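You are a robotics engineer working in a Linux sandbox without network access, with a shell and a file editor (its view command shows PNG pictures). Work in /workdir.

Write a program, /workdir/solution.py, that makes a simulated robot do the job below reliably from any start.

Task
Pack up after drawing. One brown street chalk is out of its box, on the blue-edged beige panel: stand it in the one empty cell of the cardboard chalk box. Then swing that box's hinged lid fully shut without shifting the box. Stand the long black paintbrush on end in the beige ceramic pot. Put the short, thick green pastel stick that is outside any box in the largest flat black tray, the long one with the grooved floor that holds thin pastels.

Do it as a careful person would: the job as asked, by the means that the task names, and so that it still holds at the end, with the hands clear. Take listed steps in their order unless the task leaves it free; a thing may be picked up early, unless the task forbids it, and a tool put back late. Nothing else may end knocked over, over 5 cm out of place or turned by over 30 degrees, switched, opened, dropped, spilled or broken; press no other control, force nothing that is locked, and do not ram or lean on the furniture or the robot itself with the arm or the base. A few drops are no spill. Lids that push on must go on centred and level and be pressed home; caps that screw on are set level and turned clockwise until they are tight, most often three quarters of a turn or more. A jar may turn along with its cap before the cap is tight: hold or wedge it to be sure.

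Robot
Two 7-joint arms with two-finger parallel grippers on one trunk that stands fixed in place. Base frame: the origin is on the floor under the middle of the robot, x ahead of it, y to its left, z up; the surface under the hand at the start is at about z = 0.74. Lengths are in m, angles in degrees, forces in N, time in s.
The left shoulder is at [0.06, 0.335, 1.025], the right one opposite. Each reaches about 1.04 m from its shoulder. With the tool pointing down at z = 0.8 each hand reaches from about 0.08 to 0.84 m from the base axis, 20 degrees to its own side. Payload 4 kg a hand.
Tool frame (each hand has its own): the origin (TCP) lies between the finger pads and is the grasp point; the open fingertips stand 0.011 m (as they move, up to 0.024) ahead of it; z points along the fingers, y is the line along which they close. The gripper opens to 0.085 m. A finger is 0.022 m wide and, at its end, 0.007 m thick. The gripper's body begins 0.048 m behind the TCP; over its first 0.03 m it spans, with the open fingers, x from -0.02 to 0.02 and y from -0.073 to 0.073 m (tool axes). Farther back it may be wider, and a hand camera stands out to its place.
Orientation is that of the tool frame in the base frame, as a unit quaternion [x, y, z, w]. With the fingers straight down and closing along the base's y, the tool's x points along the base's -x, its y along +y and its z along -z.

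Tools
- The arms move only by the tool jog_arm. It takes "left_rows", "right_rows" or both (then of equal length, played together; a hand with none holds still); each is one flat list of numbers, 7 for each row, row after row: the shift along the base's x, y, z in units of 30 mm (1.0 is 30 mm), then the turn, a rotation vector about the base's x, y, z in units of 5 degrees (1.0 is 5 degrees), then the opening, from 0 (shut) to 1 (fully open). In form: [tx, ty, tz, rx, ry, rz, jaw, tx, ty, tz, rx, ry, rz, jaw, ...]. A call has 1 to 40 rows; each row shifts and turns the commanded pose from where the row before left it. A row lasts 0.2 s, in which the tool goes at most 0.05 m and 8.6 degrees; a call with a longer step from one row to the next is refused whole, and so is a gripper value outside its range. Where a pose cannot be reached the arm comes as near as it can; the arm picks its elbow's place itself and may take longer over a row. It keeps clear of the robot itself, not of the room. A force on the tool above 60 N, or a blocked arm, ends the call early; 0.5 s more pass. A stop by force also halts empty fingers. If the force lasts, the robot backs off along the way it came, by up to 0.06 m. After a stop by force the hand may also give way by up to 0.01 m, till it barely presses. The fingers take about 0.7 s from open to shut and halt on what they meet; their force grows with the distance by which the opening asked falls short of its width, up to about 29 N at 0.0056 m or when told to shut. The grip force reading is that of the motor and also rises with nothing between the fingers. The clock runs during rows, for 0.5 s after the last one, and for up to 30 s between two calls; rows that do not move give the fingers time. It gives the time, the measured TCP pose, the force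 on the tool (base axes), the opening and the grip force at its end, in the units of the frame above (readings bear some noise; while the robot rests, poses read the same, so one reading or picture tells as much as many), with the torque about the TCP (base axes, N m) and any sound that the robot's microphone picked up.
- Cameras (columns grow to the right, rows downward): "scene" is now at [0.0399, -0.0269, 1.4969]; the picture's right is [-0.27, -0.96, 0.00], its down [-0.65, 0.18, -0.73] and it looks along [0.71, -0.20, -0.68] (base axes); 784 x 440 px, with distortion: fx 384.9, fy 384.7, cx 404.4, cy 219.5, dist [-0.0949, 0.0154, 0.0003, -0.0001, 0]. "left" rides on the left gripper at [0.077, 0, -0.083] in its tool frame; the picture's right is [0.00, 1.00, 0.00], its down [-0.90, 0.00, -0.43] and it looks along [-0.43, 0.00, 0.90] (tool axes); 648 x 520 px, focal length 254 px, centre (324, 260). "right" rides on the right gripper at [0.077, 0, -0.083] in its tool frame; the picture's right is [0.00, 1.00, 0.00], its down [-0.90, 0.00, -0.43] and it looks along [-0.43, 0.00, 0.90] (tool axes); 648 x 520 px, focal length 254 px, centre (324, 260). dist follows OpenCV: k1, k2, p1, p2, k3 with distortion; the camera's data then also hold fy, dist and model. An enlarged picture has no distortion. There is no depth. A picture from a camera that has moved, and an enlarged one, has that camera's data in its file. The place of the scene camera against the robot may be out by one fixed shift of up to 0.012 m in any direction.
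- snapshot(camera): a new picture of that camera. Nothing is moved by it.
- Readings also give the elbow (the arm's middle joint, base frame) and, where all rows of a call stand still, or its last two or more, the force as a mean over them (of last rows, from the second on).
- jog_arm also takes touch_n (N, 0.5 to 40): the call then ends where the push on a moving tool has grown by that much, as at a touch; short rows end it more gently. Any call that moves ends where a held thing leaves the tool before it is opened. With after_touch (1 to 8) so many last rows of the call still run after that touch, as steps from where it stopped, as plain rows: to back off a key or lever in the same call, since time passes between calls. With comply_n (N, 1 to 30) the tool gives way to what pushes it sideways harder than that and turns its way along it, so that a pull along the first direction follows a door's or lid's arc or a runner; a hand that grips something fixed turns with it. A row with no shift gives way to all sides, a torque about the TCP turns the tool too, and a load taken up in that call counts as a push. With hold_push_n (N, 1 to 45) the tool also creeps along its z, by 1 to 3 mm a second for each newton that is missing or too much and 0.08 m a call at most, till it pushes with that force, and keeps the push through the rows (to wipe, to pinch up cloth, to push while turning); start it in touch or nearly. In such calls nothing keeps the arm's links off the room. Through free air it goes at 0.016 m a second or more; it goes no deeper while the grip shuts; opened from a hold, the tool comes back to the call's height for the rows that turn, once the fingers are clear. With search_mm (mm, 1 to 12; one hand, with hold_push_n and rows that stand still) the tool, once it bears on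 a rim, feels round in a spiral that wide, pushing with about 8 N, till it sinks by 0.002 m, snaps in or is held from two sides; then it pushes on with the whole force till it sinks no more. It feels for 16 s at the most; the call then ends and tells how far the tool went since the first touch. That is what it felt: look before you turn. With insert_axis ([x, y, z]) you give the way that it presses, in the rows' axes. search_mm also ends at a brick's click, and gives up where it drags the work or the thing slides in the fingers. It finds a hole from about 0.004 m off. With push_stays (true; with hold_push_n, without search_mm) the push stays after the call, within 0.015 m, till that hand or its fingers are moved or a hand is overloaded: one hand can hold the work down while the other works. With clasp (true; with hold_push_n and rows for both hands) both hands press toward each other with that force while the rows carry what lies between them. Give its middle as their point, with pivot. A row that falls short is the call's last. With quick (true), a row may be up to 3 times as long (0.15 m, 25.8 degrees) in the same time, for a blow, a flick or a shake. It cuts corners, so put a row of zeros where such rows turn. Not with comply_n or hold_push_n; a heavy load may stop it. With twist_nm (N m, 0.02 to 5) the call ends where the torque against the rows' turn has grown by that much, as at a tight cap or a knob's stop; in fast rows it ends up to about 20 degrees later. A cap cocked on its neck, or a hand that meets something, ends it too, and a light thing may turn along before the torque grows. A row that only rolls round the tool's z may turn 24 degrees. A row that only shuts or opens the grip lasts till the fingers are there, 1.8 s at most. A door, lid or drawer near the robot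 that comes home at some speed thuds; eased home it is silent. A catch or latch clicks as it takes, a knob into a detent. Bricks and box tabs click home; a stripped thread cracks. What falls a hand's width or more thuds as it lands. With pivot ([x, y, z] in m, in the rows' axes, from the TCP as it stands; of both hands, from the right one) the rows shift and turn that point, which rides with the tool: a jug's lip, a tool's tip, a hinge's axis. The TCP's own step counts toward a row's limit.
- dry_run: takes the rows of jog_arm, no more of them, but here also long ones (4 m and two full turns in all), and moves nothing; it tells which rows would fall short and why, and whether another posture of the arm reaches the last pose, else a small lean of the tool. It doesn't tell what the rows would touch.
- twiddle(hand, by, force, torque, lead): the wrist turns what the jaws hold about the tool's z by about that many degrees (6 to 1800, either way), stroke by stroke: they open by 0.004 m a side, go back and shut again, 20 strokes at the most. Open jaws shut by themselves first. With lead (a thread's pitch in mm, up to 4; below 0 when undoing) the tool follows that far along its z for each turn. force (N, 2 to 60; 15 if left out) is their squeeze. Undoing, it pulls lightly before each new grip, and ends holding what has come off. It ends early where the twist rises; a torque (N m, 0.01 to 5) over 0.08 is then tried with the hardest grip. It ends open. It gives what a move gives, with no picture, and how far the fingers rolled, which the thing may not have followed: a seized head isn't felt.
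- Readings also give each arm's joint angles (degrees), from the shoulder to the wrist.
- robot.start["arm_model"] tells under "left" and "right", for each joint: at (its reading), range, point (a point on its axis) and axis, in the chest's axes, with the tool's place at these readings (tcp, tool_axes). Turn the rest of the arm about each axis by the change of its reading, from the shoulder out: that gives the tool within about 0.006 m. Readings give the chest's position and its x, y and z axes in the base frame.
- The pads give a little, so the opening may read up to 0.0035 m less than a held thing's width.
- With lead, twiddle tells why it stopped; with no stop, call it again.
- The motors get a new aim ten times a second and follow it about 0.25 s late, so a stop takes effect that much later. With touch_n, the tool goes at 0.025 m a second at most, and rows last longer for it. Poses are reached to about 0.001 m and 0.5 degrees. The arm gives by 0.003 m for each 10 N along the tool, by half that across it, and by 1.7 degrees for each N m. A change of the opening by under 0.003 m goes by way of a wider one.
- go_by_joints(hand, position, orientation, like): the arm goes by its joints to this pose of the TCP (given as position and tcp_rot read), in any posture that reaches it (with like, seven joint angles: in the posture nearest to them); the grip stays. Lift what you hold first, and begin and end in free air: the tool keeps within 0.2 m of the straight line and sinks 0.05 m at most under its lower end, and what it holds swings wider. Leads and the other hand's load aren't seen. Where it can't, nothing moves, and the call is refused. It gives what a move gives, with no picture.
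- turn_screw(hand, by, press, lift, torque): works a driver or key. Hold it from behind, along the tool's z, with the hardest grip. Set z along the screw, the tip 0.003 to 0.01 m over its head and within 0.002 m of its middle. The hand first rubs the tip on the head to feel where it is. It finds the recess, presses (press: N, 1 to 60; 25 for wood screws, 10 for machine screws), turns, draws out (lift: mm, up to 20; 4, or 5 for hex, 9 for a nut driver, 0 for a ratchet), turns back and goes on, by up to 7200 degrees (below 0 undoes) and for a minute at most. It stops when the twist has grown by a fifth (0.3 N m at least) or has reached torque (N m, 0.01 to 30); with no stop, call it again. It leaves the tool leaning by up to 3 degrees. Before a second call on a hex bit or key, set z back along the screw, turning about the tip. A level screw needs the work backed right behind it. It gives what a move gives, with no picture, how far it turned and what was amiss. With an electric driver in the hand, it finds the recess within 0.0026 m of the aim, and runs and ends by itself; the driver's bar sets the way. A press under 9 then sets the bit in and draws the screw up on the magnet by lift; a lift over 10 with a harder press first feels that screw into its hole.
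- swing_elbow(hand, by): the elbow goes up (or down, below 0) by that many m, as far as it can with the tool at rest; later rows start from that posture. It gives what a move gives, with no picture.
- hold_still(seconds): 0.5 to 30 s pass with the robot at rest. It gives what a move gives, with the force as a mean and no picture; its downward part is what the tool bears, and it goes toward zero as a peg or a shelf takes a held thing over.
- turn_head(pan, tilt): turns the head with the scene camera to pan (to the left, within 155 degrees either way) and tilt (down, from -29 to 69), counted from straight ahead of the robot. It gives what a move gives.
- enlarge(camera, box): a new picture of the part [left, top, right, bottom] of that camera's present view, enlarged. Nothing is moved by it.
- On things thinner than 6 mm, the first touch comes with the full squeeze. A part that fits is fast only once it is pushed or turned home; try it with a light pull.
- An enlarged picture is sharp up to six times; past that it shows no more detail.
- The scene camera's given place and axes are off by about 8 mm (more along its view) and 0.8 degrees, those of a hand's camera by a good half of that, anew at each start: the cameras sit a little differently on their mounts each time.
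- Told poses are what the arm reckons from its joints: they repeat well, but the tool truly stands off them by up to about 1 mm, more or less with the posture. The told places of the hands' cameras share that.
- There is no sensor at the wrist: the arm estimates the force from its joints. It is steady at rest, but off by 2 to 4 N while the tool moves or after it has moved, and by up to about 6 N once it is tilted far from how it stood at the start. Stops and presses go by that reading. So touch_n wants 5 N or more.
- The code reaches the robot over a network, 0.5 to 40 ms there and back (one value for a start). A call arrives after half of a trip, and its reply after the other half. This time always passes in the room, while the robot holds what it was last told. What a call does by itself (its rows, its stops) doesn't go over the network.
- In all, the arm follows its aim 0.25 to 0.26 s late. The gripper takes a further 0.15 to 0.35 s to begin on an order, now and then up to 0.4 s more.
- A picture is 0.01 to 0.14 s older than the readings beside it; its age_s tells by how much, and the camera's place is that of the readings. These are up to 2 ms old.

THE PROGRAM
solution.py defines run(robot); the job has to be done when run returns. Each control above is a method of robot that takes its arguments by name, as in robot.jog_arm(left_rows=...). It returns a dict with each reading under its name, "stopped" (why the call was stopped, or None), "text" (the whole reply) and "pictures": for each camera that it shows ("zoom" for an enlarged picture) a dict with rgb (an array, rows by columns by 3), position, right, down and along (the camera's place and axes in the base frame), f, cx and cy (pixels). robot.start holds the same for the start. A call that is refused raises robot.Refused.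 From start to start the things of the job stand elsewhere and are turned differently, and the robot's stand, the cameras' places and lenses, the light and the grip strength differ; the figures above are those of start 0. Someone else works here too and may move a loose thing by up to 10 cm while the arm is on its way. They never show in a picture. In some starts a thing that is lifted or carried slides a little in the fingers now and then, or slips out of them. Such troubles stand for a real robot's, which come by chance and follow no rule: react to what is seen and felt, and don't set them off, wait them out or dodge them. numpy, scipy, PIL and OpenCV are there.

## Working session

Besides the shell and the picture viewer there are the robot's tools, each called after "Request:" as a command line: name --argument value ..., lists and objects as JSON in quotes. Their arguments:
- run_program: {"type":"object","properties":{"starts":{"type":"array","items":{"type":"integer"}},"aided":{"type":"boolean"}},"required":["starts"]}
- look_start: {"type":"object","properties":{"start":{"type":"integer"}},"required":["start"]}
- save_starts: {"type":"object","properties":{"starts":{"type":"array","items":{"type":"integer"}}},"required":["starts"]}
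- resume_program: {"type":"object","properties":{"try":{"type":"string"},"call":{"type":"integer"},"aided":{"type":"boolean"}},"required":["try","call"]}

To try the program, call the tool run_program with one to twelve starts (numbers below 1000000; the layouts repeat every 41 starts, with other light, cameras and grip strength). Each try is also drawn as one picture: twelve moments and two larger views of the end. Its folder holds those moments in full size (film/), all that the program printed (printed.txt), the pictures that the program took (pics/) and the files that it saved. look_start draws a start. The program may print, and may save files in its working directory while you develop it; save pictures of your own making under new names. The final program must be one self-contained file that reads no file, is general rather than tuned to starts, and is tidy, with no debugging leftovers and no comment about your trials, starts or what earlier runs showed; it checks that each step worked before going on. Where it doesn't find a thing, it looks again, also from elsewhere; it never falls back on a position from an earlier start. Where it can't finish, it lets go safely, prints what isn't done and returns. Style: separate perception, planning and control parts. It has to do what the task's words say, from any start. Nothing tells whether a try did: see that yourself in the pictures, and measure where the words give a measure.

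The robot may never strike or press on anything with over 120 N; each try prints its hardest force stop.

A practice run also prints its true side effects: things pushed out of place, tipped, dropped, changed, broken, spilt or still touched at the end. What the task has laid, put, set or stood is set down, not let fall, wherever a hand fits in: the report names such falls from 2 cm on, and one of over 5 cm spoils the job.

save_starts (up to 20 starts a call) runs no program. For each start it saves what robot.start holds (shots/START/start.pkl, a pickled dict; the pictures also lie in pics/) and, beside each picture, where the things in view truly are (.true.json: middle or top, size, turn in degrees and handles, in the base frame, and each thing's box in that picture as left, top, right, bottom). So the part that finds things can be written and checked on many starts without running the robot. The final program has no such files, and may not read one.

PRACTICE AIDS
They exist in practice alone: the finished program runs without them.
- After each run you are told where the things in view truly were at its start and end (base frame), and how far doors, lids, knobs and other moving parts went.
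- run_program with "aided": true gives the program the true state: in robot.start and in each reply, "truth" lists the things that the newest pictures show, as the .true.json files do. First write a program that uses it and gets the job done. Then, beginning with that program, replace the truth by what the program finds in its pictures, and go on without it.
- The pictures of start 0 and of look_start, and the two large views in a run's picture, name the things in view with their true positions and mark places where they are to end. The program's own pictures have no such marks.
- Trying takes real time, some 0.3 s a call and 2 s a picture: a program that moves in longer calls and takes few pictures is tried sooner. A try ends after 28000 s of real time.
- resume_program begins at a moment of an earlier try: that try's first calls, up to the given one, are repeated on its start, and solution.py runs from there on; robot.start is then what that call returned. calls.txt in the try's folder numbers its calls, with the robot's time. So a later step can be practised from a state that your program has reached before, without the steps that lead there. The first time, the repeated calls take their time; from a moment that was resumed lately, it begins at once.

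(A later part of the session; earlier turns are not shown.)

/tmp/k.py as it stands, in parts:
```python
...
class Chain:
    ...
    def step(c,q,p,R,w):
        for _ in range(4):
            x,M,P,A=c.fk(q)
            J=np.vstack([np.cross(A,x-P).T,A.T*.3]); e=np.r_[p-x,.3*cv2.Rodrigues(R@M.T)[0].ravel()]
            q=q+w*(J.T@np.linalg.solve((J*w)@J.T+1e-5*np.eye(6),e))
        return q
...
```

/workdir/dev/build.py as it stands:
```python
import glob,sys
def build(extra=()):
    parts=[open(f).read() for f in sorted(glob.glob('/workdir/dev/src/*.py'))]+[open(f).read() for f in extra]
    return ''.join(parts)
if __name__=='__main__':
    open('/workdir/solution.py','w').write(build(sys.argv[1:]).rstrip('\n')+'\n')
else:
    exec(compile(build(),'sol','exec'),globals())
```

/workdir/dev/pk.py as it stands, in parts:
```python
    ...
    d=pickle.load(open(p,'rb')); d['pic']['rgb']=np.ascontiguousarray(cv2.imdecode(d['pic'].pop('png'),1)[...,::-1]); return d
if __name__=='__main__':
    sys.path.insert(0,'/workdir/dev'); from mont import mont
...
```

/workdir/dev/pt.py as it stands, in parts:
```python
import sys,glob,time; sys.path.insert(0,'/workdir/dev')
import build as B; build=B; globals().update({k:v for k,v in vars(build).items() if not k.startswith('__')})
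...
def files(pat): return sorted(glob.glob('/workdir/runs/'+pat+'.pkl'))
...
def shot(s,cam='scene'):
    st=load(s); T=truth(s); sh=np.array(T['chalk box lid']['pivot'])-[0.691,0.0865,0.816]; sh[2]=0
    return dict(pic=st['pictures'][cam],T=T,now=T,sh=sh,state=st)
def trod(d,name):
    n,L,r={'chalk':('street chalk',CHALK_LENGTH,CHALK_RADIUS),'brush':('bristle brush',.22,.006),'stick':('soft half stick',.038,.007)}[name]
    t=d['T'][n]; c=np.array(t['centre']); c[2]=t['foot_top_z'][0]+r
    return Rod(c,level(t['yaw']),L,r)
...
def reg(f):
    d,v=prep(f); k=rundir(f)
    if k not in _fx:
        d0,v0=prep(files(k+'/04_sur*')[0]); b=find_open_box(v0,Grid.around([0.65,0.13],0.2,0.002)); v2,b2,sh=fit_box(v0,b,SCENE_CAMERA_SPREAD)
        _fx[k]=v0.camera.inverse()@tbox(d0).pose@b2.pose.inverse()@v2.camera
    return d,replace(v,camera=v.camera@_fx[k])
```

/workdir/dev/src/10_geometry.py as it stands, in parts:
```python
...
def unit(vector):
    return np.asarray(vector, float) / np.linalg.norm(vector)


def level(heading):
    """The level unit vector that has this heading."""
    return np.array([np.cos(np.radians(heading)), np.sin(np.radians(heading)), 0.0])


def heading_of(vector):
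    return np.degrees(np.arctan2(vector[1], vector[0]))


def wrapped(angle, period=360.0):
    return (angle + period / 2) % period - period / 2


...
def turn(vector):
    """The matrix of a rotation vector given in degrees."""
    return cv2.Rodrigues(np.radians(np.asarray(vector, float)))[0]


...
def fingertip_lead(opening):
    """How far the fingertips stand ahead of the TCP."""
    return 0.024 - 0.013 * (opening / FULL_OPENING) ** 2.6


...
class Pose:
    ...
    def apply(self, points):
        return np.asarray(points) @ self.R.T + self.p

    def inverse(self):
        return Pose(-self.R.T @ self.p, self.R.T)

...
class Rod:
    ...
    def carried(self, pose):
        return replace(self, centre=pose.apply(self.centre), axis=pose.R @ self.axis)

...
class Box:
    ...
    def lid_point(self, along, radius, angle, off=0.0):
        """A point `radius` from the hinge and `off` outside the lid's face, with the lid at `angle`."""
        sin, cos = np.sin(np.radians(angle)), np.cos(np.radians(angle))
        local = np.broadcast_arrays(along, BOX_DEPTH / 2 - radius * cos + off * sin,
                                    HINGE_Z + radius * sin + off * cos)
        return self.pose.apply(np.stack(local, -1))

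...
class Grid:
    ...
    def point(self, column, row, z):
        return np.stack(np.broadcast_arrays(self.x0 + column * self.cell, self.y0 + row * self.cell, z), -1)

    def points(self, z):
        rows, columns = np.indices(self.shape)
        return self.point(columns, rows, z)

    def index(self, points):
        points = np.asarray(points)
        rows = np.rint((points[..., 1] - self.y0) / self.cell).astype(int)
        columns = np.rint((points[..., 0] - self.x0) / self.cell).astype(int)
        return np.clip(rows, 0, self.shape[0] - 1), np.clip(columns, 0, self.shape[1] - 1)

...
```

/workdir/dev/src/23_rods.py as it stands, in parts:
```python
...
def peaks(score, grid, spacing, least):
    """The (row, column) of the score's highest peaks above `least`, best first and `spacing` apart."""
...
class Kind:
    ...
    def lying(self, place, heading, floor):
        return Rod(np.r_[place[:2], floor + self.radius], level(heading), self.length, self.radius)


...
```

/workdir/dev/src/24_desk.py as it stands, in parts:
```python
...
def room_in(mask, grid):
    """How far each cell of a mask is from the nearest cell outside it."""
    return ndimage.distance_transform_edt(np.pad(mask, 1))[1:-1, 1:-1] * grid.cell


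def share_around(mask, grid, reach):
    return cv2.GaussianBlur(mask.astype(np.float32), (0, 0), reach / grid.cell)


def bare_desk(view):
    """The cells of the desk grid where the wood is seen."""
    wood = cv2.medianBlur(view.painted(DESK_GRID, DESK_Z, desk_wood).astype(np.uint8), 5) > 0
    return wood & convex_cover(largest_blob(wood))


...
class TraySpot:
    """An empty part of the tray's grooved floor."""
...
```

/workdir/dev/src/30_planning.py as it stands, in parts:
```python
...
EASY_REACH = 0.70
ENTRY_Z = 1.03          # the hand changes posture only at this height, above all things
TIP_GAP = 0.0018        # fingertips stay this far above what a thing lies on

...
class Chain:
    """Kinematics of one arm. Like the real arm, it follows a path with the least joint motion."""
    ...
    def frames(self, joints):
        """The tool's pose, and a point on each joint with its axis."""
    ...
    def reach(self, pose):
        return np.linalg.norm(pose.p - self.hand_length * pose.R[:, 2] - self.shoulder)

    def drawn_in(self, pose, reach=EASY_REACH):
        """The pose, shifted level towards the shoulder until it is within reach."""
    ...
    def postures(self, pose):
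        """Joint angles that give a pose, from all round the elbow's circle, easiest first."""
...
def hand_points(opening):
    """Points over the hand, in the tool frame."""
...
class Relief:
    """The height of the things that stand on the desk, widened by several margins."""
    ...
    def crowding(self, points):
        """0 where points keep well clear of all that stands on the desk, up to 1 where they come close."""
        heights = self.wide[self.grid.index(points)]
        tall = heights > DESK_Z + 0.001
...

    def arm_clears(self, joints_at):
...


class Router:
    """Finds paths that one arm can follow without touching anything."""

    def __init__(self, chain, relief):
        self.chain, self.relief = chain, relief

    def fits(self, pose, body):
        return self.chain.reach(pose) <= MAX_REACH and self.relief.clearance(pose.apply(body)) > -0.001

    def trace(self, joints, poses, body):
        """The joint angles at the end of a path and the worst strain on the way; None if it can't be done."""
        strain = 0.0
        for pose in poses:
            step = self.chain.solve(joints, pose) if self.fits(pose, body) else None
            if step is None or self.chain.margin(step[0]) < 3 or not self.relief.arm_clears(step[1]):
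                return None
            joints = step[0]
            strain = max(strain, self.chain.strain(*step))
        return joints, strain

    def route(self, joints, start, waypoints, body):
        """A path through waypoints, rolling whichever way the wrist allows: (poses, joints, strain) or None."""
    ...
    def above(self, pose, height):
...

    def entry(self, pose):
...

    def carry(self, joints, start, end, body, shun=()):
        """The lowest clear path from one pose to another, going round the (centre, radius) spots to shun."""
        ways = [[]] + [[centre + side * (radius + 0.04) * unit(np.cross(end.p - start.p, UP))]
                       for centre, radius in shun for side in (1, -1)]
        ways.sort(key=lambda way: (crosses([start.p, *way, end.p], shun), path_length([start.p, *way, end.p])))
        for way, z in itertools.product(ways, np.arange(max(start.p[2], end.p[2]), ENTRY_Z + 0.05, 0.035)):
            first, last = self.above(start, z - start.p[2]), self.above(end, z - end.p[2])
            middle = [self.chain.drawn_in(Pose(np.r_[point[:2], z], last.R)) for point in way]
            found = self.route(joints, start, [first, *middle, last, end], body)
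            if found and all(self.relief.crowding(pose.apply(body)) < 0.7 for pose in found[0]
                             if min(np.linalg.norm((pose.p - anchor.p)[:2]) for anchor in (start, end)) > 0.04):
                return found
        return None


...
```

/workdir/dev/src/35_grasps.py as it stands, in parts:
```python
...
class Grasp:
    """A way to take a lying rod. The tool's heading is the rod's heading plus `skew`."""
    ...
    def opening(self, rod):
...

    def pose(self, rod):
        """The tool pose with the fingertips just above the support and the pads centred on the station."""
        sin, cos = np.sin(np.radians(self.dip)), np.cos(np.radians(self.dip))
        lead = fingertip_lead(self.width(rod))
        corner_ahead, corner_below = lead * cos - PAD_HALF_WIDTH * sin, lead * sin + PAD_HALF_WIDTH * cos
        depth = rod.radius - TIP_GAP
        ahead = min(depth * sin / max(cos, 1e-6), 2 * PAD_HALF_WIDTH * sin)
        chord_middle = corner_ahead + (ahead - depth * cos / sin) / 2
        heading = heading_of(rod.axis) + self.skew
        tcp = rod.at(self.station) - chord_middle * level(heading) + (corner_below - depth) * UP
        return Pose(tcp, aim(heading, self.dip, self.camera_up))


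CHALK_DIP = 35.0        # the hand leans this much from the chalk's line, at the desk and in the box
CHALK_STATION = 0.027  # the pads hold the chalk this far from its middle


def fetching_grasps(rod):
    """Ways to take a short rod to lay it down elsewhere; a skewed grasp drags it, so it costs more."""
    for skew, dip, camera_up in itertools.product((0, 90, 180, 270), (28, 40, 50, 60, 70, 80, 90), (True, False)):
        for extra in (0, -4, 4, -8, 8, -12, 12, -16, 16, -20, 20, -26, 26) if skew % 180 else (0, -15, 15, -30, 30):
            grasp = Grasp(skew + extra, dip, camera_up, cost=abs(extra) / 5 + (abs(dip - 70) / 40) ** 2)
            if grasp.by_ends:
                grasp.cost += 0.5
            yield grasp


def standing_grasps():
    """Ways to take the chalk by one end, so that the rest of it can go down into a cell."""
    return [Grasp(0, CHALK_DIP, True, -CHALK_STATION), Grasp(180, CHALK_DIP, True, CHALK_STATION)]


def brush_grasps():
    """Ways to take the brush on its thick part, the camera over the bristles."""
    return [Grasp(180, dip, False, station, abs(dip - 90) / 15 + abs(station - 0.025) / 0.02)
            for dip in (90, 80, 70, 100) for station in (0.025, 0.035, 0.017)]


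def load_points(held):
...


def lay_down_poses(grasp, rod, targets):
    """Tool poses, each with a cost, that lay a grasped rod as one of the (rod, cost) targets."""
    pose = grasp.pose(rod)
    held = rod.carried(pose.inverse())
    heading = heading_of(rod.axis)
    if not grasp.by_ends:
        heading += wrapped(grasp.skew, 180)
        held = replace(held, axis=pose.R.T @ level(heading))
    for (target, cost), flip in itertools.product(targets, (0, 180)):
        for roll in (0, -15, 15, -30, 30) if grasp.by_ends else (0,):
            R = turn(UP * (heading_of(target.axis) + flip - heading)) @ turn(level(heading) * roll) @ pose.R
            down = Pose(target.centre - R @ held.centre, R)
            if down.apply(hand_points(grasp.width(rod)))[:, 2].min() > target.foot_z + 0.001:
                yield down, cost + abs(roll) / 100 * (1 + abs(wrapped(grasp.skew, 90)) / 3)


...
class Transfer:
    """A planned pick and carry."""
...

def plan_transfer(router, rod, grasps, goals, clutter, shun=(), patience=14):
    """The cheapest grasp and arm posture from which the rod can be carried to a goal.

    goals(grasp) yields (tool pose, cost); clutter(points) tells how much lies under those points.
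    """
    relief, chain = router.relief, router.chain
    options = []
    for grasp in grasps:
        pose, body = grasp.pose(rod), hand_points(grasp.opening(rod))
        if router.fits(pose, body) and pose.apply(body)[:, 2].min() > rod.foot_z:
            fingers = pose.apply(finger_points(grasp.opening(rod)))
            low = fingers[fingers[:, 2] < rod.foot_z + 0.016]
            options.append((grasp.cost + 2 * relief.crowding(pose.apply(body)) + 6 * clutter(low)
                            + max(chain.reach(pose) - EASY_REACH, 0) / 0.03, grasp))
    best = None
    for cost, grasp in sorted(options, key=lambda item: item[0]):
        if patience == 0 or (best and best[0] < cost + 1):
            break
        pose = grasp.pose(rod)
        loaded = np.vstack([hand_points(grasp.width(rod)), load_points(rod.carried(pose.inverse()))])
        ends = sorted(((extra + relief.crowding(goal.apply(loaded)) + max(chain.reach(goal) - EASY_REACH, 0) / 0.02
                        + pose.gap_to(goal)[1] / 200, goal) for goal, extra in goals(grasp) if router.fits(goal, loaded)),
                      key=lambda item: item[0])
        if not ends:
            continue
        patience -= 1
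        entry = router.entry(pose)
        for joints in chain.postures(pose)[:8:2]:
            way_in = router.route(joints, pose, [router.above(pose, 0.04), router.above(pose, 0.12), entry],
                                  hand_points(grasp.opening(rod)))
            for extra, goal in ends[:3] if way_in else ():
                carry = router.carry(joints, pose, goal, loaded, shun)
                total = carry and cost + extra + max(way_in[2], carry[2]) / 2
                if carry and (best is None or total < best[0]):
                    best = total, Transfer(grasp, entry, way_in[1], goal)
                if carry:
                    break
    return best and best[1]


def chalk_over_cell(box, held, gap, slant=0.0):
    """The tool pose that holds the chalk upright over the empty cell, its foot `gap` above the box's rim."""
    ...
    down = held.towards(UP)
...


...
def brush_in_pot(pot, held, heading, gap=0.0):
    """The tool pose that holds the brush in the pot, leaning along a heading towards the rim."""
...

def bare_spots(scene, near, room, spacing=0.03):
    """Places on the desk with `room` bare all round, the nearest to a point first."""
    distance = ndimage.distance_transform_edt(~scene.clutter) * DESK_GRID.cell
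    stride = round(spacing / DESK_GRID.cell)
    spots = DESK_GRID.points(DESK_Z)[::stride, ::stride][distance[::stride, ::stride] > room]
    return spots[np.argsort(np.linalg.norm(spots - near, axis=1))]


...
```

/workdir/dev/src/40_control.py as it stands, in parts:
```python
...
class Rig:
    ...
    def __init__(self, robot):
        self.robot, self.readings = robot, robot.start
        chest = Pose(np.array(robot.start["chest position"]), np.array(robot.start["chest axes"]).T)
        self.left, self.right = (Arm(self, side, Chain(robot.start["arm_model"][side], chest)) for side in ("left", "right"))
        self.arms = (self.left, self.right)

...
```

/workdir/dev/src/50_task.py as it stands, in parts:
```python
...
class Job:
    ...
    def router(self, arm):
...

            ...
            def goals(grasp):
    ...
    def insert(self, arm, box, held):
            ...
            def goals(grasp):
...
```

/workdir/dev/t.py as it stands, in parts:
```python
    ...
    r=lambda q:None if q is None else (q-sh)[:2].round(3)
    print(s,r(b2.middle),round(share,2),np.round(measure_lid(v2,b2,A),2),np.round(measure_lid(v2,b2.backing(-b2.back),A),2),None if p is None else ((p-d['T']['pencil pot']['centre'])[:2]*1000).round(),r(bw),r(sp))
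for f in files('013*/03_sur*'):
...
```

```bash
cd /workdir/dev; cat > src/25_scene.py <<'EOF'
@dataclass
class Scene:
    """What has been seen of the desk so far."""
    clutter: np.ndarray = None      # the cells of the desk grid that aren't seen to be bare
    box: Box = None
    pot: np.ndarray = None
    bowl: np.ndarray = None
    sharpener: np.ndarray = None
    tray_spot: TraySpot = None
    brush_top: np.ndarray = None    # the middle of what stands out of the pot

    def columns(self):
        """Upright things as (place, radius, top)."""
        known = [(self.pot, POT_RADIUS, POT_RIM_Z), (self.bowl, BOWL_RADIUS, BOWL_RIM_Z + 0.005),
                 (self.sharpener, SHARPENER_RADIUS + 0.008, SHARPENER_TOP_Z), (self.brush_top, 0.05, POT_FLOOR_Z + 0.2)]
        return [column for column in known if column[0] is not None]

    def spots_to_shun(self):
        """Where a thing that slips from the fingers would be lost, as (place, radius)."""
        return [] if self.bowl is None else [(self.bowl, BOWL_RADIUS + 0.004)]

    def clutter_under(self, points, rod):
        """The share of the points that stand over something other than the bare desk and the rod on it."""
        if not len(points) or rod.foot_z > DESK_Z + 0.004:
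            return 0.0
        along = np.clip((points - rod.centre) @ rod.axis, -rod.length / 2, rod.length / 2)
        apart = np.linalg.norm((points - rod.at(along))[:, :2], axis=1) > rod.radius + 0.012
        return float((self.clutter[DESK_GRID.index(points)] & apart).mean())

EOF
python3 - <<'EOF'
def sub(f,a,b,n=1):
    s=open('src/'+f).read(); assert s.count(a)>=1,(f,a); open('src/'+f,'w').write(s.replace(a,b) if n==0 else s.replace(a,b,n))
f='30_planning.py'
sub(f,'ENTRY_Z = 1.03 ','ENTRY_Z = 1.05 ')
sub(f,'TIP_GAP = 0.0018 ','''ELBOW_ROOM = 0.50       # the elbows keep this near to the robot's middle, since the room beside it isn't seen
TIP_GAP = 0.0018 ''')
sub(f,'''    """Finds paths that one arm can follow without touching anything."""

    def __init__(self, chain, relief):
        self.chain, self.relief = chain, relief
''','''    """Finds paths that one arm can follow without touching anything.

    Plans are made without slack. They are carried out with it, as the arm never quite takes the planned posture.
    """

    def __init__(self, chain, relief, slack=False):
        self.chain, self.relief, self.slack = chain, relief, slack
''')
sub(f,'''            if step is None or self.chain.margin(step[0]) < 3 or not self.relief.arm_clears(step[1]):
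                return None
''','''            if step is None or not self.sound(joints, *step):
                return None
''')
sub(f,'''    def trace(self, joints, poses, body):''','''    def sound(self, before, joints, points):
        """Whether a step keeps off the joints' limits, whips no joint round and leaves the arm clear."""
        margin, whip, elbow = (1, 22, ELBOW_ROOM + 0.04) if self.slack else (5, 14, ELBOW_ROOM)
        return (self.chain.margin(joints) > margin and abs(joints - before)[::2].max() < whip
                and abs(points[3, 1]) < elbow and self.relief.arm_clears(points))

    def trace(self, joints, poses, body):''')
sub(f,'''    def carry(self, joints, start, end, body, shun=()):''','''    def ways_in(self, pose, body):
        """Ways to come down on a pose from its entry, as (joints at the pose, joints at the entry, strain)."""
        stops = [self.above(pose, height) for height in (0.04, 0.12) if pose.p[2] + height < ENTRY_Z]
        for joints in self.chain.postures(pose)[:8:2] if self.fits(pose, body) else ():
            way = self.route(joints, pose, [*stops, self.entry(pose)], body)
            if way:
                yield joints, *way[1:]

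    def carry(self, joints, start, end, body, shun=()):''')
f='35_grasps.py'
sub(f,'''        entry = router.entry(pose)
        for joints in chain.postures(pose)[:8:2]:
            way_in = router.route(joints, pose, [router.above(pose, 0.04), router.above(pose, 0.12), entry],
                                  hand_points(grasp.opening(rod)))
            for extra, goal in ends[:3] if way_in else ():
                carry = router.carry(joints, pose, goal, loaded, shun)
                total = carry and cost + extra + max(way_in[2], carry[2]) / 2
                if carry and (best is None or total < best[0]):
                    best = total, Transfer(grasp, entry, way_in[1], goal)
                if carry:
                    break
    return best and best[1]
''','''        for joints, entry_joints, strain in router.ways_in(pose, hand_points(grasp.opening(rod))):
            for extra, goal in ends[:3]:
                carry = router.carry(joints, pose, goal, loaded, scene.spots_to_shun())
                if carry:
                    total = cost + extra + max(strain, carry[2]) / 2
                    if best is None or total < best[0]:
                        best = total, Transfer(grasp, router.entry(pose), entry_joints, goal)
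                    break
    return best and best[1]
''')
sub(f,'''def plan_transfer(router, rod, grasps, goals, clutter, shun=(), patience=14):
    """The cheapest grasp and arm posture from which the rod can be carried to a goal.

    goals(grasp) yields (tool pose, cost); clutter(points) tells how much lies under those points.
    """''','''def plan_transfer(router, scene, rod, grasps, goals, patience=14):
    """The cheapest grasp and arm posture from which the rod can be carried to a goal, or None.

    goals(grasp, rod) yields (tool pose, cost).
    """''')
sub(f,'6 * clutter(low)','6 * scene.clutter_under(low, rod)')
sub(f,'in goals(grasp) if','in goals(grasp, rod) if')
sub(f,'load_points(rod.carried(pose.inverse()))','load_points(grasp.held(rod))')
sub(f,'''        return Pose(tcp, aim(heading, self.dip, self.camera_up))
''','''        return Pose(tcp, aim(heading, self.dip, self.camera_up))

    def held(self, rod, tool=None):
        """The rod in the tool's frame, once the fingers have centred it and squared it to their pads."""
        held = rod.carried((tool or self.pose(rod)).inverse())
        return replace(held, centre=held.centre * [1, 0, 1], axis=unit(held.axis * ([0, 1, 0] if self.by_ends else [1, 0, 1])))
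''')
sub(f,'''    pose = grasp.pose(rod)
    held = rod.carried(pose.inverse())
    heading = heading_of(rod.axis)
    if not grasp.by_ends:
        heading += wrapped(grasp.skew, 180)
        held = replace(held, axis=pose.R.T @ level(heading))
''','''    pose, held = grasp.pose(rod), grasp.held(rod)
    heading = heading_of(pose.R @ held.axis)
''')
s=open('src/'+f).read()
s=s[:s.index('def bare_spots')]+'''def desk_rests(scene, router, rod, grasp):
    """Ways for a rod to lie on the bare desk so that this grasp is easy, each with a cost."""
    room, body = room_in(~scene.clutter, DESK_GRID), hand_points(FULL_OPENING)
    spots = DESK_GRID.points(DESK_Z + rod.radius)[::15, ::15][room[::15, ::15] > 0.05]
    rests = []
    for spot in spots[np.argsort(np.linalg.norm(spots - rod.centre, axis=1))]:
        for heading in np.arange(-60, 61, 15) + heading_of(spot - router.chain.shoulder) - grasp.skew:
            rest = replace(rod, centre=spot, axis=level(heading))
            pose = grasp.pose(rest)
            if (room[DESK_GRID.index(rest.at(np.linspace(-0.5, 0.5, 9) * rod.length))].min() > 0.04
                    and router.chain.reach(pose) < EASY_REACH - 0.02 and router.relief.crowding(pose.apply(body)) == 0):
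                rests.append((rest, np.linalg.norm(spot - rod.centre) / 0.3))
        if len(rests) > 150:
            break
    return rests


def tray_rests(spot):
    """Ways for the stick to lie in the tray, each with a cost; across the grooves it lies best."""
    return [(STICK.lying(spot.middle, spot.groove_heading + slant, TRAY_FLOOR_Z), 0.8 * (abs(slant) < 30))
            for slant in range(-75, 91, 15)]


def lid_poses(box, angles, off=0.012, radius=0.10):
    """Tool poses that put the shut fingertips `off` outside the lid at each of these angles."""
    R = aim(heading_of(box.back) + 35, 65, False)
    return [Pose(box.lid_point(0.0, radius, angle, off) - fingertip_lead(0.0) * R[:, 2], R) for angle in angles]


# ======================================================================================
# Planning: where to look from
# ======================================================================================

def parking_pose(chain):
    """Beside the head's view of the desk."""
    side = np.sign(chain.shoulder[1])
    return Pose(np.array([0.27, 0.42 * side, 1.15]), aim(20 * side, 90, True))


def facing(chain, point, back, height, dips):
    """Poses from which the hand's camera looks down on a point that lies `back` ahead of the TCP."""
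    ahead = heading_of(point - chain.shoulder)
    return [chain.drawn_in(Pose(point - back * level(ahead + extra) + height * UP, aim(ahead + extra, dip, True)))
            for extra in (0, -20, 20) for dip in dips]


def box_viewing_poses(box):
    return [Pose(box.middle - 0.03 * box.back + 0.13 * UP, aim(heading_of(box.back) + extra, dip, False))
            for extra in (0, 20, -20) for dip in (62, 75)]


def backdrops(scene, chain):
    """The widest bare parts of the desk in easy reach, the best first."""
    distance = np.linalg.norm((DESK_GRID.points(DESK_Z) - chain.shoulder)[..., :2], axis=-1)
    score = share_around(~scene.clutter, DESK_GRID, 0.06) * (distance > 0.4) * (distance < 0.8)
    return [DESK_GRID.point(column, row, DESK_Z) for row, column in itertools.islice(peaks(score, DESK_GRID, 0.08, 0.2), 4)]


def lookouts(chain):
    """Points over the desk from which one hand's camera sees all that the hand can reach."""
    side = np.sign(chain.shoulder[1])
    return [np.array([x, 0.2 * side, ENTRY_Z]) for x in (0.55, 0.85)]

'''
s=s.replace('''def fetching_grasps(rod):
    """Ways to take a short rod to lay it down elsewhere; a skewed grasp drags it, so it costs more."""
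    for skew, dip, camera_up in itertools.product((0, 90, 180, 270), (28, 40, 50, 60, 70, 80, 90), (True, False)):
        for extra in (0, -4, 4, -8, 8, -12, 12, -16, 16, -20, 20, -26, 26) if skew % 180 else (0, -15, 15, -30, 30):
            grasp = Grasp(skew + extra, dip, camera_up, cost=abs(extra) / 5 + (abs(dip - 70) / 40) ** 2)
            if grasp.by_ends:
                grasp.cost += 0.5
            yield grasp
''','''def fetching_grasps(rod):
    """Ways to take a rod to lay it down elsewhere; a skewed grasp drags it, so it costs more."""
    if rod.length < FULL_OPENING:
        ways = ([(side, extra, 0.0) for side in (0, 180) for extra in (0, -15, 15, -30, 30)]
                + [(side, extra, 0.0) for side in (90, 270) for extra in (0, -4, 4, -8, 8, -12, 12, -16, 16, -20, 20, -26, 26)])
    else:
        ways = [(side, 0, station) for side in (0, 180) for station in np.arange(-0.06, 0.07, 0.02)]
    return [Grasp(side + extra, dip, camera_up, station, abs(extra) / 5 + abs(station) / 0.04 + ((dip - 70) / 40) ** 2 + side % 180 / 180)
            for side, extra, station in ways for dip in (28, 40, 50, 60, 70, 80, 90) for camera_up in (True, False)]
''').replace('def standing_grasps():','def standing_grasps(chalk):').replace('def brush_grasps():','def brush_grasps(brush):')
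open('src/'+f,'w').write(s)
EOF
cat > plantest.py <<'EOF'
import sys,time; sys.path.insert(0,'/workdir/dev')
from pt import *
def world(s):
    d=shot(s); T=d['T']; sh=d['sh']; st=d['state']
    chest=Pose(np.array(st['chest position']),np.array(st['chest axes']).T)
    L,R=(Chain(st['arm_model'][h],chest) for h in('left','right'))
    sc=Scene(box=Box(Pose(np.array([0.6505,0.1275,0])+sh,turn(UP*-135)),101,(1,0)),pot=np.r_[T['pencil pot']['centre'][:2],POT_RIM_Z],bowl=np.array([0.802,-0.156,0.8])+sh,sharpener=np.array([0.601,-0.297,0.86])+sh,
      tray_spot=TraySpot(np.array([0.824,-0.425,0.752])+sh,0.034,135))
    global CL
    try: CL
    except NameError:
        d4,v4=reg(files('013_start4/03_sur*')[0]); CL=~bare_desk(v4)
        for n in('brush','stick'):
            r=trod(d4,n); P=DESK_GRID.points(r.centre[2]); al=np.clip((P-r.centre)@r.axis,-r.length/2,r.length/2); CL&=np.linalg.norm(P-r.at(al),axis=-1)>0.03
    sc.clutter=ndimage.shift(CL,(sh[1]/0.002,sh[0]/0.002),order=0,cval=True)
    rods={n:trod(d,n) for n in('chalk','brush','stick')}
    return L,R,sc,rods,st
def swingcheck(ch,a,b):
    fr=[ch.frames(j) for j in np.linspace(a,b,15)]; H=hand_points(0.05)
    return round(max(abs(f[1][3,1]) for f in fr),2),round(min(f[0].apply(H)[:,2].min() for f in fr),2)
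def desc(t,ch): 
    if t is None: return 'NONE'
    return f"({t.grasp.skew},{t.grasp.dip},{int(t.grasp.camera_up)},{t.grasp.station:.3f}) {swingcheck(ch,ch.postures(parking_pose(ch))[0],t.entry_joints)}"
def fetch(ch,other,sc,rod,grasps,goals):
    rt=Router(ch,Relief(sc.box,sc.columns())); t0=time.time()
    t=plan_transfer(rt,sc,rod,grasps(rod),goals); out=desc(t,ch)
    if t is None:
        rests=desk_rests(sc,rt,rod,min(grasps(rod),key=lambda g:g.cost))
        for c in(ch,other):
            t=plan_transfer(Router(c,rt.relief),sc,rod,fetching_grasps(rod),lambda g,r:lay_down_poses(g,r,rests))
            if t: break
        out=('relay' if c is ch else 'RELAY-OTHER')+desc(t,c)
        if t:
            r2=t.grasp.held(rod).carried(t.goal); r2=replace(r2,axis=level(heading_of(r2.axis))); out+=f" {r2.centre[:2].round(2)} then "+desc(plan_transfer(rt,sc,r2,grasps(r2),goals),ch)
    return out+f' {time.time()-t0:.0f}s'
if __name__=='__main__':
  mv=float(sys.argv[1]); what=sys.argv[2]
  for s in map(int,sys.argv[3:]):
    L,R,sc,rods,st=world(s); rng=np.random.default_rng(s)
    for r in rods.values():
        if mv: r.centre=r.centre+mv*rng.uniform(0.4,1)*level(rng.uniform(0,360))
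    o=[]
    if 'c' in what: o.append(f"chalk{rods['chalk'].centre[:2].round(2)} "+fetch(L,R,sc,rods['chalk'],standing_grasps,lambda g,r:[(chalk_over_cell(sc.box,g.held(r),0.04),0)]))
    sc.box.lid_angle=0; ah=heading_of(sc.pot-R.shoulder)
    if 'b' in what: o.append('brush '+fetch(R,L,sc,rods['brush'],brush_grasps,lambda g,r:[(brush_in_pot(sc.pot,g.held(r),ah+h,0.11),abs(h)/40) for h in(0,-15,15,-30,30)]))
    sc.brush_top=sc.pot+0.05*level(ah); rests=tray_rests(sc.tray_spot)
    if 's' in what: o.append('stick '+fetch(R,L,sc,rods['stick'],fetching_grasps,lambda g,r:lay_down_poses(g,r,rests)))
    print(s,' | '.join(o),flush=True)
EOF
export OMP_NUM_THREADS=1 OPENBLAS_NUM_THREADS=1; (python3 plantest.py 0 c 0 1 2 3 5 6 ; python3 plantest.py 0 bs $(seq 0 11)) > /tmp/a.txt 2>&1 & python3 plantest.py 0 bs $(seq 12 29) > /tmp/b.txt 2>&1; wait; cat /tmp/a.txt /tmp/b.txt
```

```text
0 chalk[0.97 0.21] relay(90,28,1,0.000) (np.float64(0.36), np.float64(1.03)) [0.85 0.33] then (180,35.0,1,0.027) (np.float64(0.34), np.float64(1.03)) 2s
1 chalk[0.97 0.21] relay(90,28,1,0.000) (np.float64(0.37), np.float64(1.03)) [0.85 0.33] then (180,35.0,1,0.027) (np.float64(0.34), np.float64(1.03)) 6s
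2 chalk[0.97 0.21] relay(90,28,1,0.000) (np.float64(0.38), np.float64(1.03)) [0.85 0.33] then (180,35.0,1,0.027) (np.float64(0.34), np.float64(1.03)) 8s
3 chalk[1.   0.18] relay(102,28,1,0.000) (np.float64(0.35), np.float64(1.03)) [0.88 0.3 ] then (180,35.0,1,0.027) (np.float64(0.34), np.float64(1.03)) 2s
5 chalk[0.97 0.21] relay(90,28,1,0.000) (np.float64(0.38), np.float64(1.03)) [0.85 0.33] then (180,35.0,1,0.027) (np.float64(0.34), np.float64(1.03)) 7s
6 chalk[0.97 0.21] relay(90,28,1,0.000) (np.float64(0.37), np.float64(1.03)) [0.85 0.33] then (180,35.0,1,0.027) (np.float64(0.34), np.float64(1.03)) 7s
0 brush (180,90,0,0.017) (np.float64(0.34), np.float64(1.03)) 0s | stick (180,70,1,0.000) (np.float64(0.34), np.float64(1.03)) 6s
1 brush (180,90,0,0.025) (np.float64(0.35), np.float64(1.03)) 0s | stick (270,28,1,0.000) (np.float64(0.34), np.float64(1.03)) 3s
2 brush relay(180,70,1,0.060) (np.float64(0.34), np.float64(1.03)) [ 0.52 -0.09] then (180,90,0,0.025) (np.float64(0.34), np.float64(1.03)) 1s | stick (0,70,1,0.000) (np.float64(0.34), np.float64(1.03)) 1s
3 brush (180,90,0,0.025) (np.float64(0.34), np.float64(1.03)) 1s | stick (0,70,1,0.000) (np.float64(0.34), np.float64(1.03)) 1s
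4 brush (180,90,0,0.025) (np.float64(0.34), np.float64(1.03)) 1s | stick (180,70,1,0.000) (np.float64(0.34), np.float64(1.03)) 1s
5 brush (180,90,0,0.025) (np.float64(0.34), np.float64(1.03)) 1s | stick (180,70,1,0.000) (np.float64(0.34), np.float64(1.03)) 1s
6 brush (180,90,0,0.025) (np.float64(0.35), np.float64(1.03)) 1s | stick (180,50,1,0.000) (np.float64(0.35), np.float64(1.03)) 7s
7 brush (180,90,0,0.025) (np.float64(0.35), np.float64(1.03)) 0s | stick (0,70,0,0.000) (np.float64(0.34), np.float64(1.03)) 2s
8 brush (180,90,0,0.025) (np.float64(0.34), np.float64(1.03)) 0s | stick (180,70,1,0.000) (np.float64(0.34), np.float64(1.03)) 1s
9 brush (180,90,0,0.025) (np.float64(0.35), np.float64(1.03)) 1s | stick (270,70,1,0.000) (np.float64(0.34), np.float64(1.03)) 1s
10 brush (180,90,0,0.025) (np.float64(0.34), np.float64(1.03)) 1s | stick (180,70,1,0.000) (np.float64(0.34), np.float64(1.03)) 2s
11 brush (180,90,0,0.025) (np.float64(0.34), np.float64(1.03)) 1s | stick (270,70,1,0.000) (np.float64(0.34), np.float64(1.03)) 1s
12 brush relay(0,70,1,-0.040) (np.float64(0.35), np.float64(1.03)) [ 0.52 -0.09] then (180,90,0,0.025) (np.float64(0.34), np.float64(1.03)) 1s | stick (0,70,1,0.000) (np.float64(0.34), np.float64(1.03)) 1s
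13 brush (180,90,0,0.025) (np.float64(0.34), np.float64(1.03)) 0s | stick (0,70,1,0.000) (np.float64(0.34), np.float64(1.03)) 8s
14 brush (180,90,0,0.025) (np.float64(0.34), np.float64(1.03)) 1s | stick (0,70,1,0.000) (np.float64(0.34), np.float64(1.03)) 1s
15 brush relay(0,90,1,-0.040) (np.float64(0.34), np.float64(1.03)) [ 0.52 -0.09] then (180,90,0,0.025) (np.float64(0.34), np.float64(1.03)) 2s | stick (270,60,1,0.000) (np.float64(0.34), np.float64(1.03)) 1s
16 brush (180,90,0,0.025) (np.float64(0.35), np.float64(1.03)) 1s | stick (90,70,1,0.000) (np.float64(0.33), np.float64(1.03)) 1s
17 brush (180,90,0,0.025) (np.float64(0.34), np.float64(1.03)) 0s | stick (0,70,1,0.000) (np.float64(0.34), np.float64(1.03)) 1s
18 brush (180,90,0,0.025) (np.float64(0.35), np.float64(1.03)) 0s | stick (0,70,1,0.000) (np.float64(0.34), np.float64(1.03)) 1s
19 brush (180,90,0,0.025) (np.float64(0.34), np.float64(1.03)) 0s | stick (270,70,1,0.000) (np.float64(0.34), np.float64(1.03)) 1s
20 brush (180,90,0,0.025) (np.float64(0.34), np.float64(1.03)) 0s | stick (0,70,1,0.000) (np.float64(0.34), np.float64(1.03)) 1s
21 brush (180,90,0,0.025) (np.float64(0.34), np.float64(1.03)) 0s | stick (0,70,1,0.000) (np.float64(0.34), np.float64(1.03)) 1s
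22 brush (180,90,0,0.025) (np.float64(0.34), np.float64(1.03)) 0s | stick (180,70,1,0.000) (np.float64(0.34), np.float64(1.03)) 1s
23 brush (180,90,0,0.025) (np.float64(0.34), np.float64(1.03)) 0s | stick (0,70,1,0.000) (np.float64(0.34), np.float64(1.03)) 1s
24 brush (180,90,0,0.025) (np.float64(0.34), np.float64(1.03)) 1s | stick (0,70,1,0.000) (np.float64(0.34), np.float64(1.03)) 1s
25 brush (180,90,0,0.025) (np.float64(0.34), np.float64(1.03)) 0s | stick (180,70,1,0.000) (np.float64(0.34), np.float64(1.03)) 1s
26 brush (180,90,0,0.025) (np.float64(0.34), np.float64(1.03)) 0s | stick (0,70,1,0.000) (np.float64(0.35), np.float64(1.03)) 2s
27 brush (180,90,0,0.025) (np.float64(0.35), np.float64(1.03)) 0s | stick (0,60,1,0.000) (np.float64(0.34), np.float64(1.03)) 2s
28 brush (180,90,0,0.017) (np.float64(0.34), np.float64(1.03)) 1s | stick (180,70,1,0.000) (np.float64(0.34), np.float64(1.03)) 1s
29 brush (180,90,0,0.025) (np.float64(0.34), np.float64(1.03)) 0s | stick (274,80,1,0.000) (np.float64(0.34), np.float64(1.03)) 1s
```

```bash
cd /workdir/dev; cat > t.py <<'EOF'
from plantest import *
for s in (2,12,15,0,28):
    L,R,sc,rods,st=world(s); sc.box.lid_angle=0; rt=Router(R,Relief(sc.box,sc.columns())); rod=rods['brush']
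    print(s,rod.centre,heading_of(rod.axis).round(),sc.sharpener,sc.pot)
    for g in brush_grasps(rod)+[Grasp(180,d,False,st) for d in(110,120,60) for st in (0.025,)]:
        p=g.pose(rod); body=hand_points(g.opening(rod)); P=p.apply(body); cl=P[:,2]-rt.relief.near[rt.relief.grid.index(P)]
        w=list(rt.ways_in(p,body))
        print('   ',g.dip,g.station,round(cl.min(),3),body[cl.argmin()].round(3),len(w),[x[0].round() for x in w][:1])
    if s==15: break
EOF
python3 t.py; python3 - <<'EOF'
import cv2,numpy as np
ims=[cv2.imread(f'/workdir/shots/{s}/pics/000_scene.png')[150:400,250:600] for s in (2,12,15)]
cv2.imwrite('/tmp/m.png',cv2.resize(np.hstack(ims),None,fx=1.4,fy=1.4))
EOF
```

```text
2 [ 0.718 -0.09   0.746] -133.0 [ 0.601  -0.2975  0.86  ] [ 0.966 -0.211  0.835]
    90 0.025 -0.062 [-0.011 -0.026  0.022] 0 []
    90 0.035 -0.056 [-0.011 -0.032  0.016] 0 []
    90 0.017 -0.062 [-0.011 -0.026  0.022] 0 []
    80 0.025 -0.058 [-0.011 -0.026  0.022] 0 []
    80 0.035 -0.052 [-0.011 -0.032  0.016] 0 []
    80 0.017 -0.058 [-0.011 -0.026  0.022] 0 []
    70 0.025 -0.058 [ 0.    -0.026  0.022] 0 []
    70 0.035 -0.054 [-0.011 -0.026  0.022] 0 []
    70 0.017 -0.058 [ 0.    -0.026  0.022] 0 []
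    100 0.025 -0.066 [-0.011 -0.026  0.022] 0 []
    100 0.035 -0.06 [-0.011 -0.032  0.016] 0 []
    100 0.017 -0.066 [-0.011 -0.026  0.022] 0 []
    110 0.025 -0.069 [-0.011 -0.026  0.022] 0 []
    120 0.025 -0.073 [-0.011 -0.026  0.022] 0 []
    60 0.025 -0.057 [ 0.011 -0.032  0.016] 0 []
12 [ 0.702 -0.095  0.746] 38.0 [ 0.601  -0.2975  0.86  ] [ 0.965 -0.262  0.835]
    90 0.025 -0.056 [-0.011  0.032  0.016] 0 []
    90 0.035 -0.062 [0.011 0.026 0.022] 0 []
    90 0.017 -0.062 [0.011 0.026 0.022] 0 []
    80 0.025 -0.056 [0.011 0.032 0.016] 0 []
    80 0.035 -0.062 [0.011 0.026 0.022] 0 []
    80 0.017 -0.062 [0.011 0.026 0.022] 0 []
    70 0.025 -0.062 [0.011 0.026 0.022] 0 []
    70 0.035 -0.056 [0.011 0.032 0.016] 0 []
    70 0.017 -0.056 [0.011 0.032 0.016] 0 []
    100 0.025 -0.06 [-0.011  0.032  0.016] 0 []
    100 0.035 -0.062 [0.011 0.026 0.022] 0 []
    100 0.017 -0.062 [0.011 0.026 0.022] 0 []
    110 0.025 -0.064 [-0.011  0.032  0.016] 0 []
    120 0.025 -0.068 [-0.011  0.032  0.016] 0 []
    60 0.025 -0.062 [0.011 0.026 0.022] 0 []
15 [ 0.682 -0.125  0.746] 41.0 [ 0.601  -0.2965  0.86  ] [ 0.952 -0.235  0.835]
    90 0.025 -0.062 [0.011 0.026 0.022] 0 []
    90 0.035 -0.062 [0.011 0.026 0.022] 0 []
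    90 0.017 -0.056 [0.011 0.032 0.016] 0 []
    80 0.025 -0.062 [0.011 0.026 0.022] 0 []
    80 0.035 -0.062 [0.011 0.026 0.022] 0 []
    80 0.017 -0.056 [0.011 0.032 0.016] 0 []
    70 0.025 -0.062 [0.011 0.026 0.022] 0 []
    70 0.035 -0.062 [0.011 0.026 0.022] 0 []
    70 0.017 -0.045 [0.011 0.032 0.005] 0 []
    100 0.025 -0.062 [0.011 0.026 0.022] 0 []
    100 0.035 -0.062 [0.011 0.026 0.022] 0 []
    100 0.017 -0.056 [0.011 0.032 0.016] 0 []
    110 0.025 -0.056 [0.011 0.026 0.016] 0 []
    120 0.025 -0.062 [0.    0.032 0.016] 0 []
    60 0.025 -0.057 [0.011 0.026 0.016] 0 []
```

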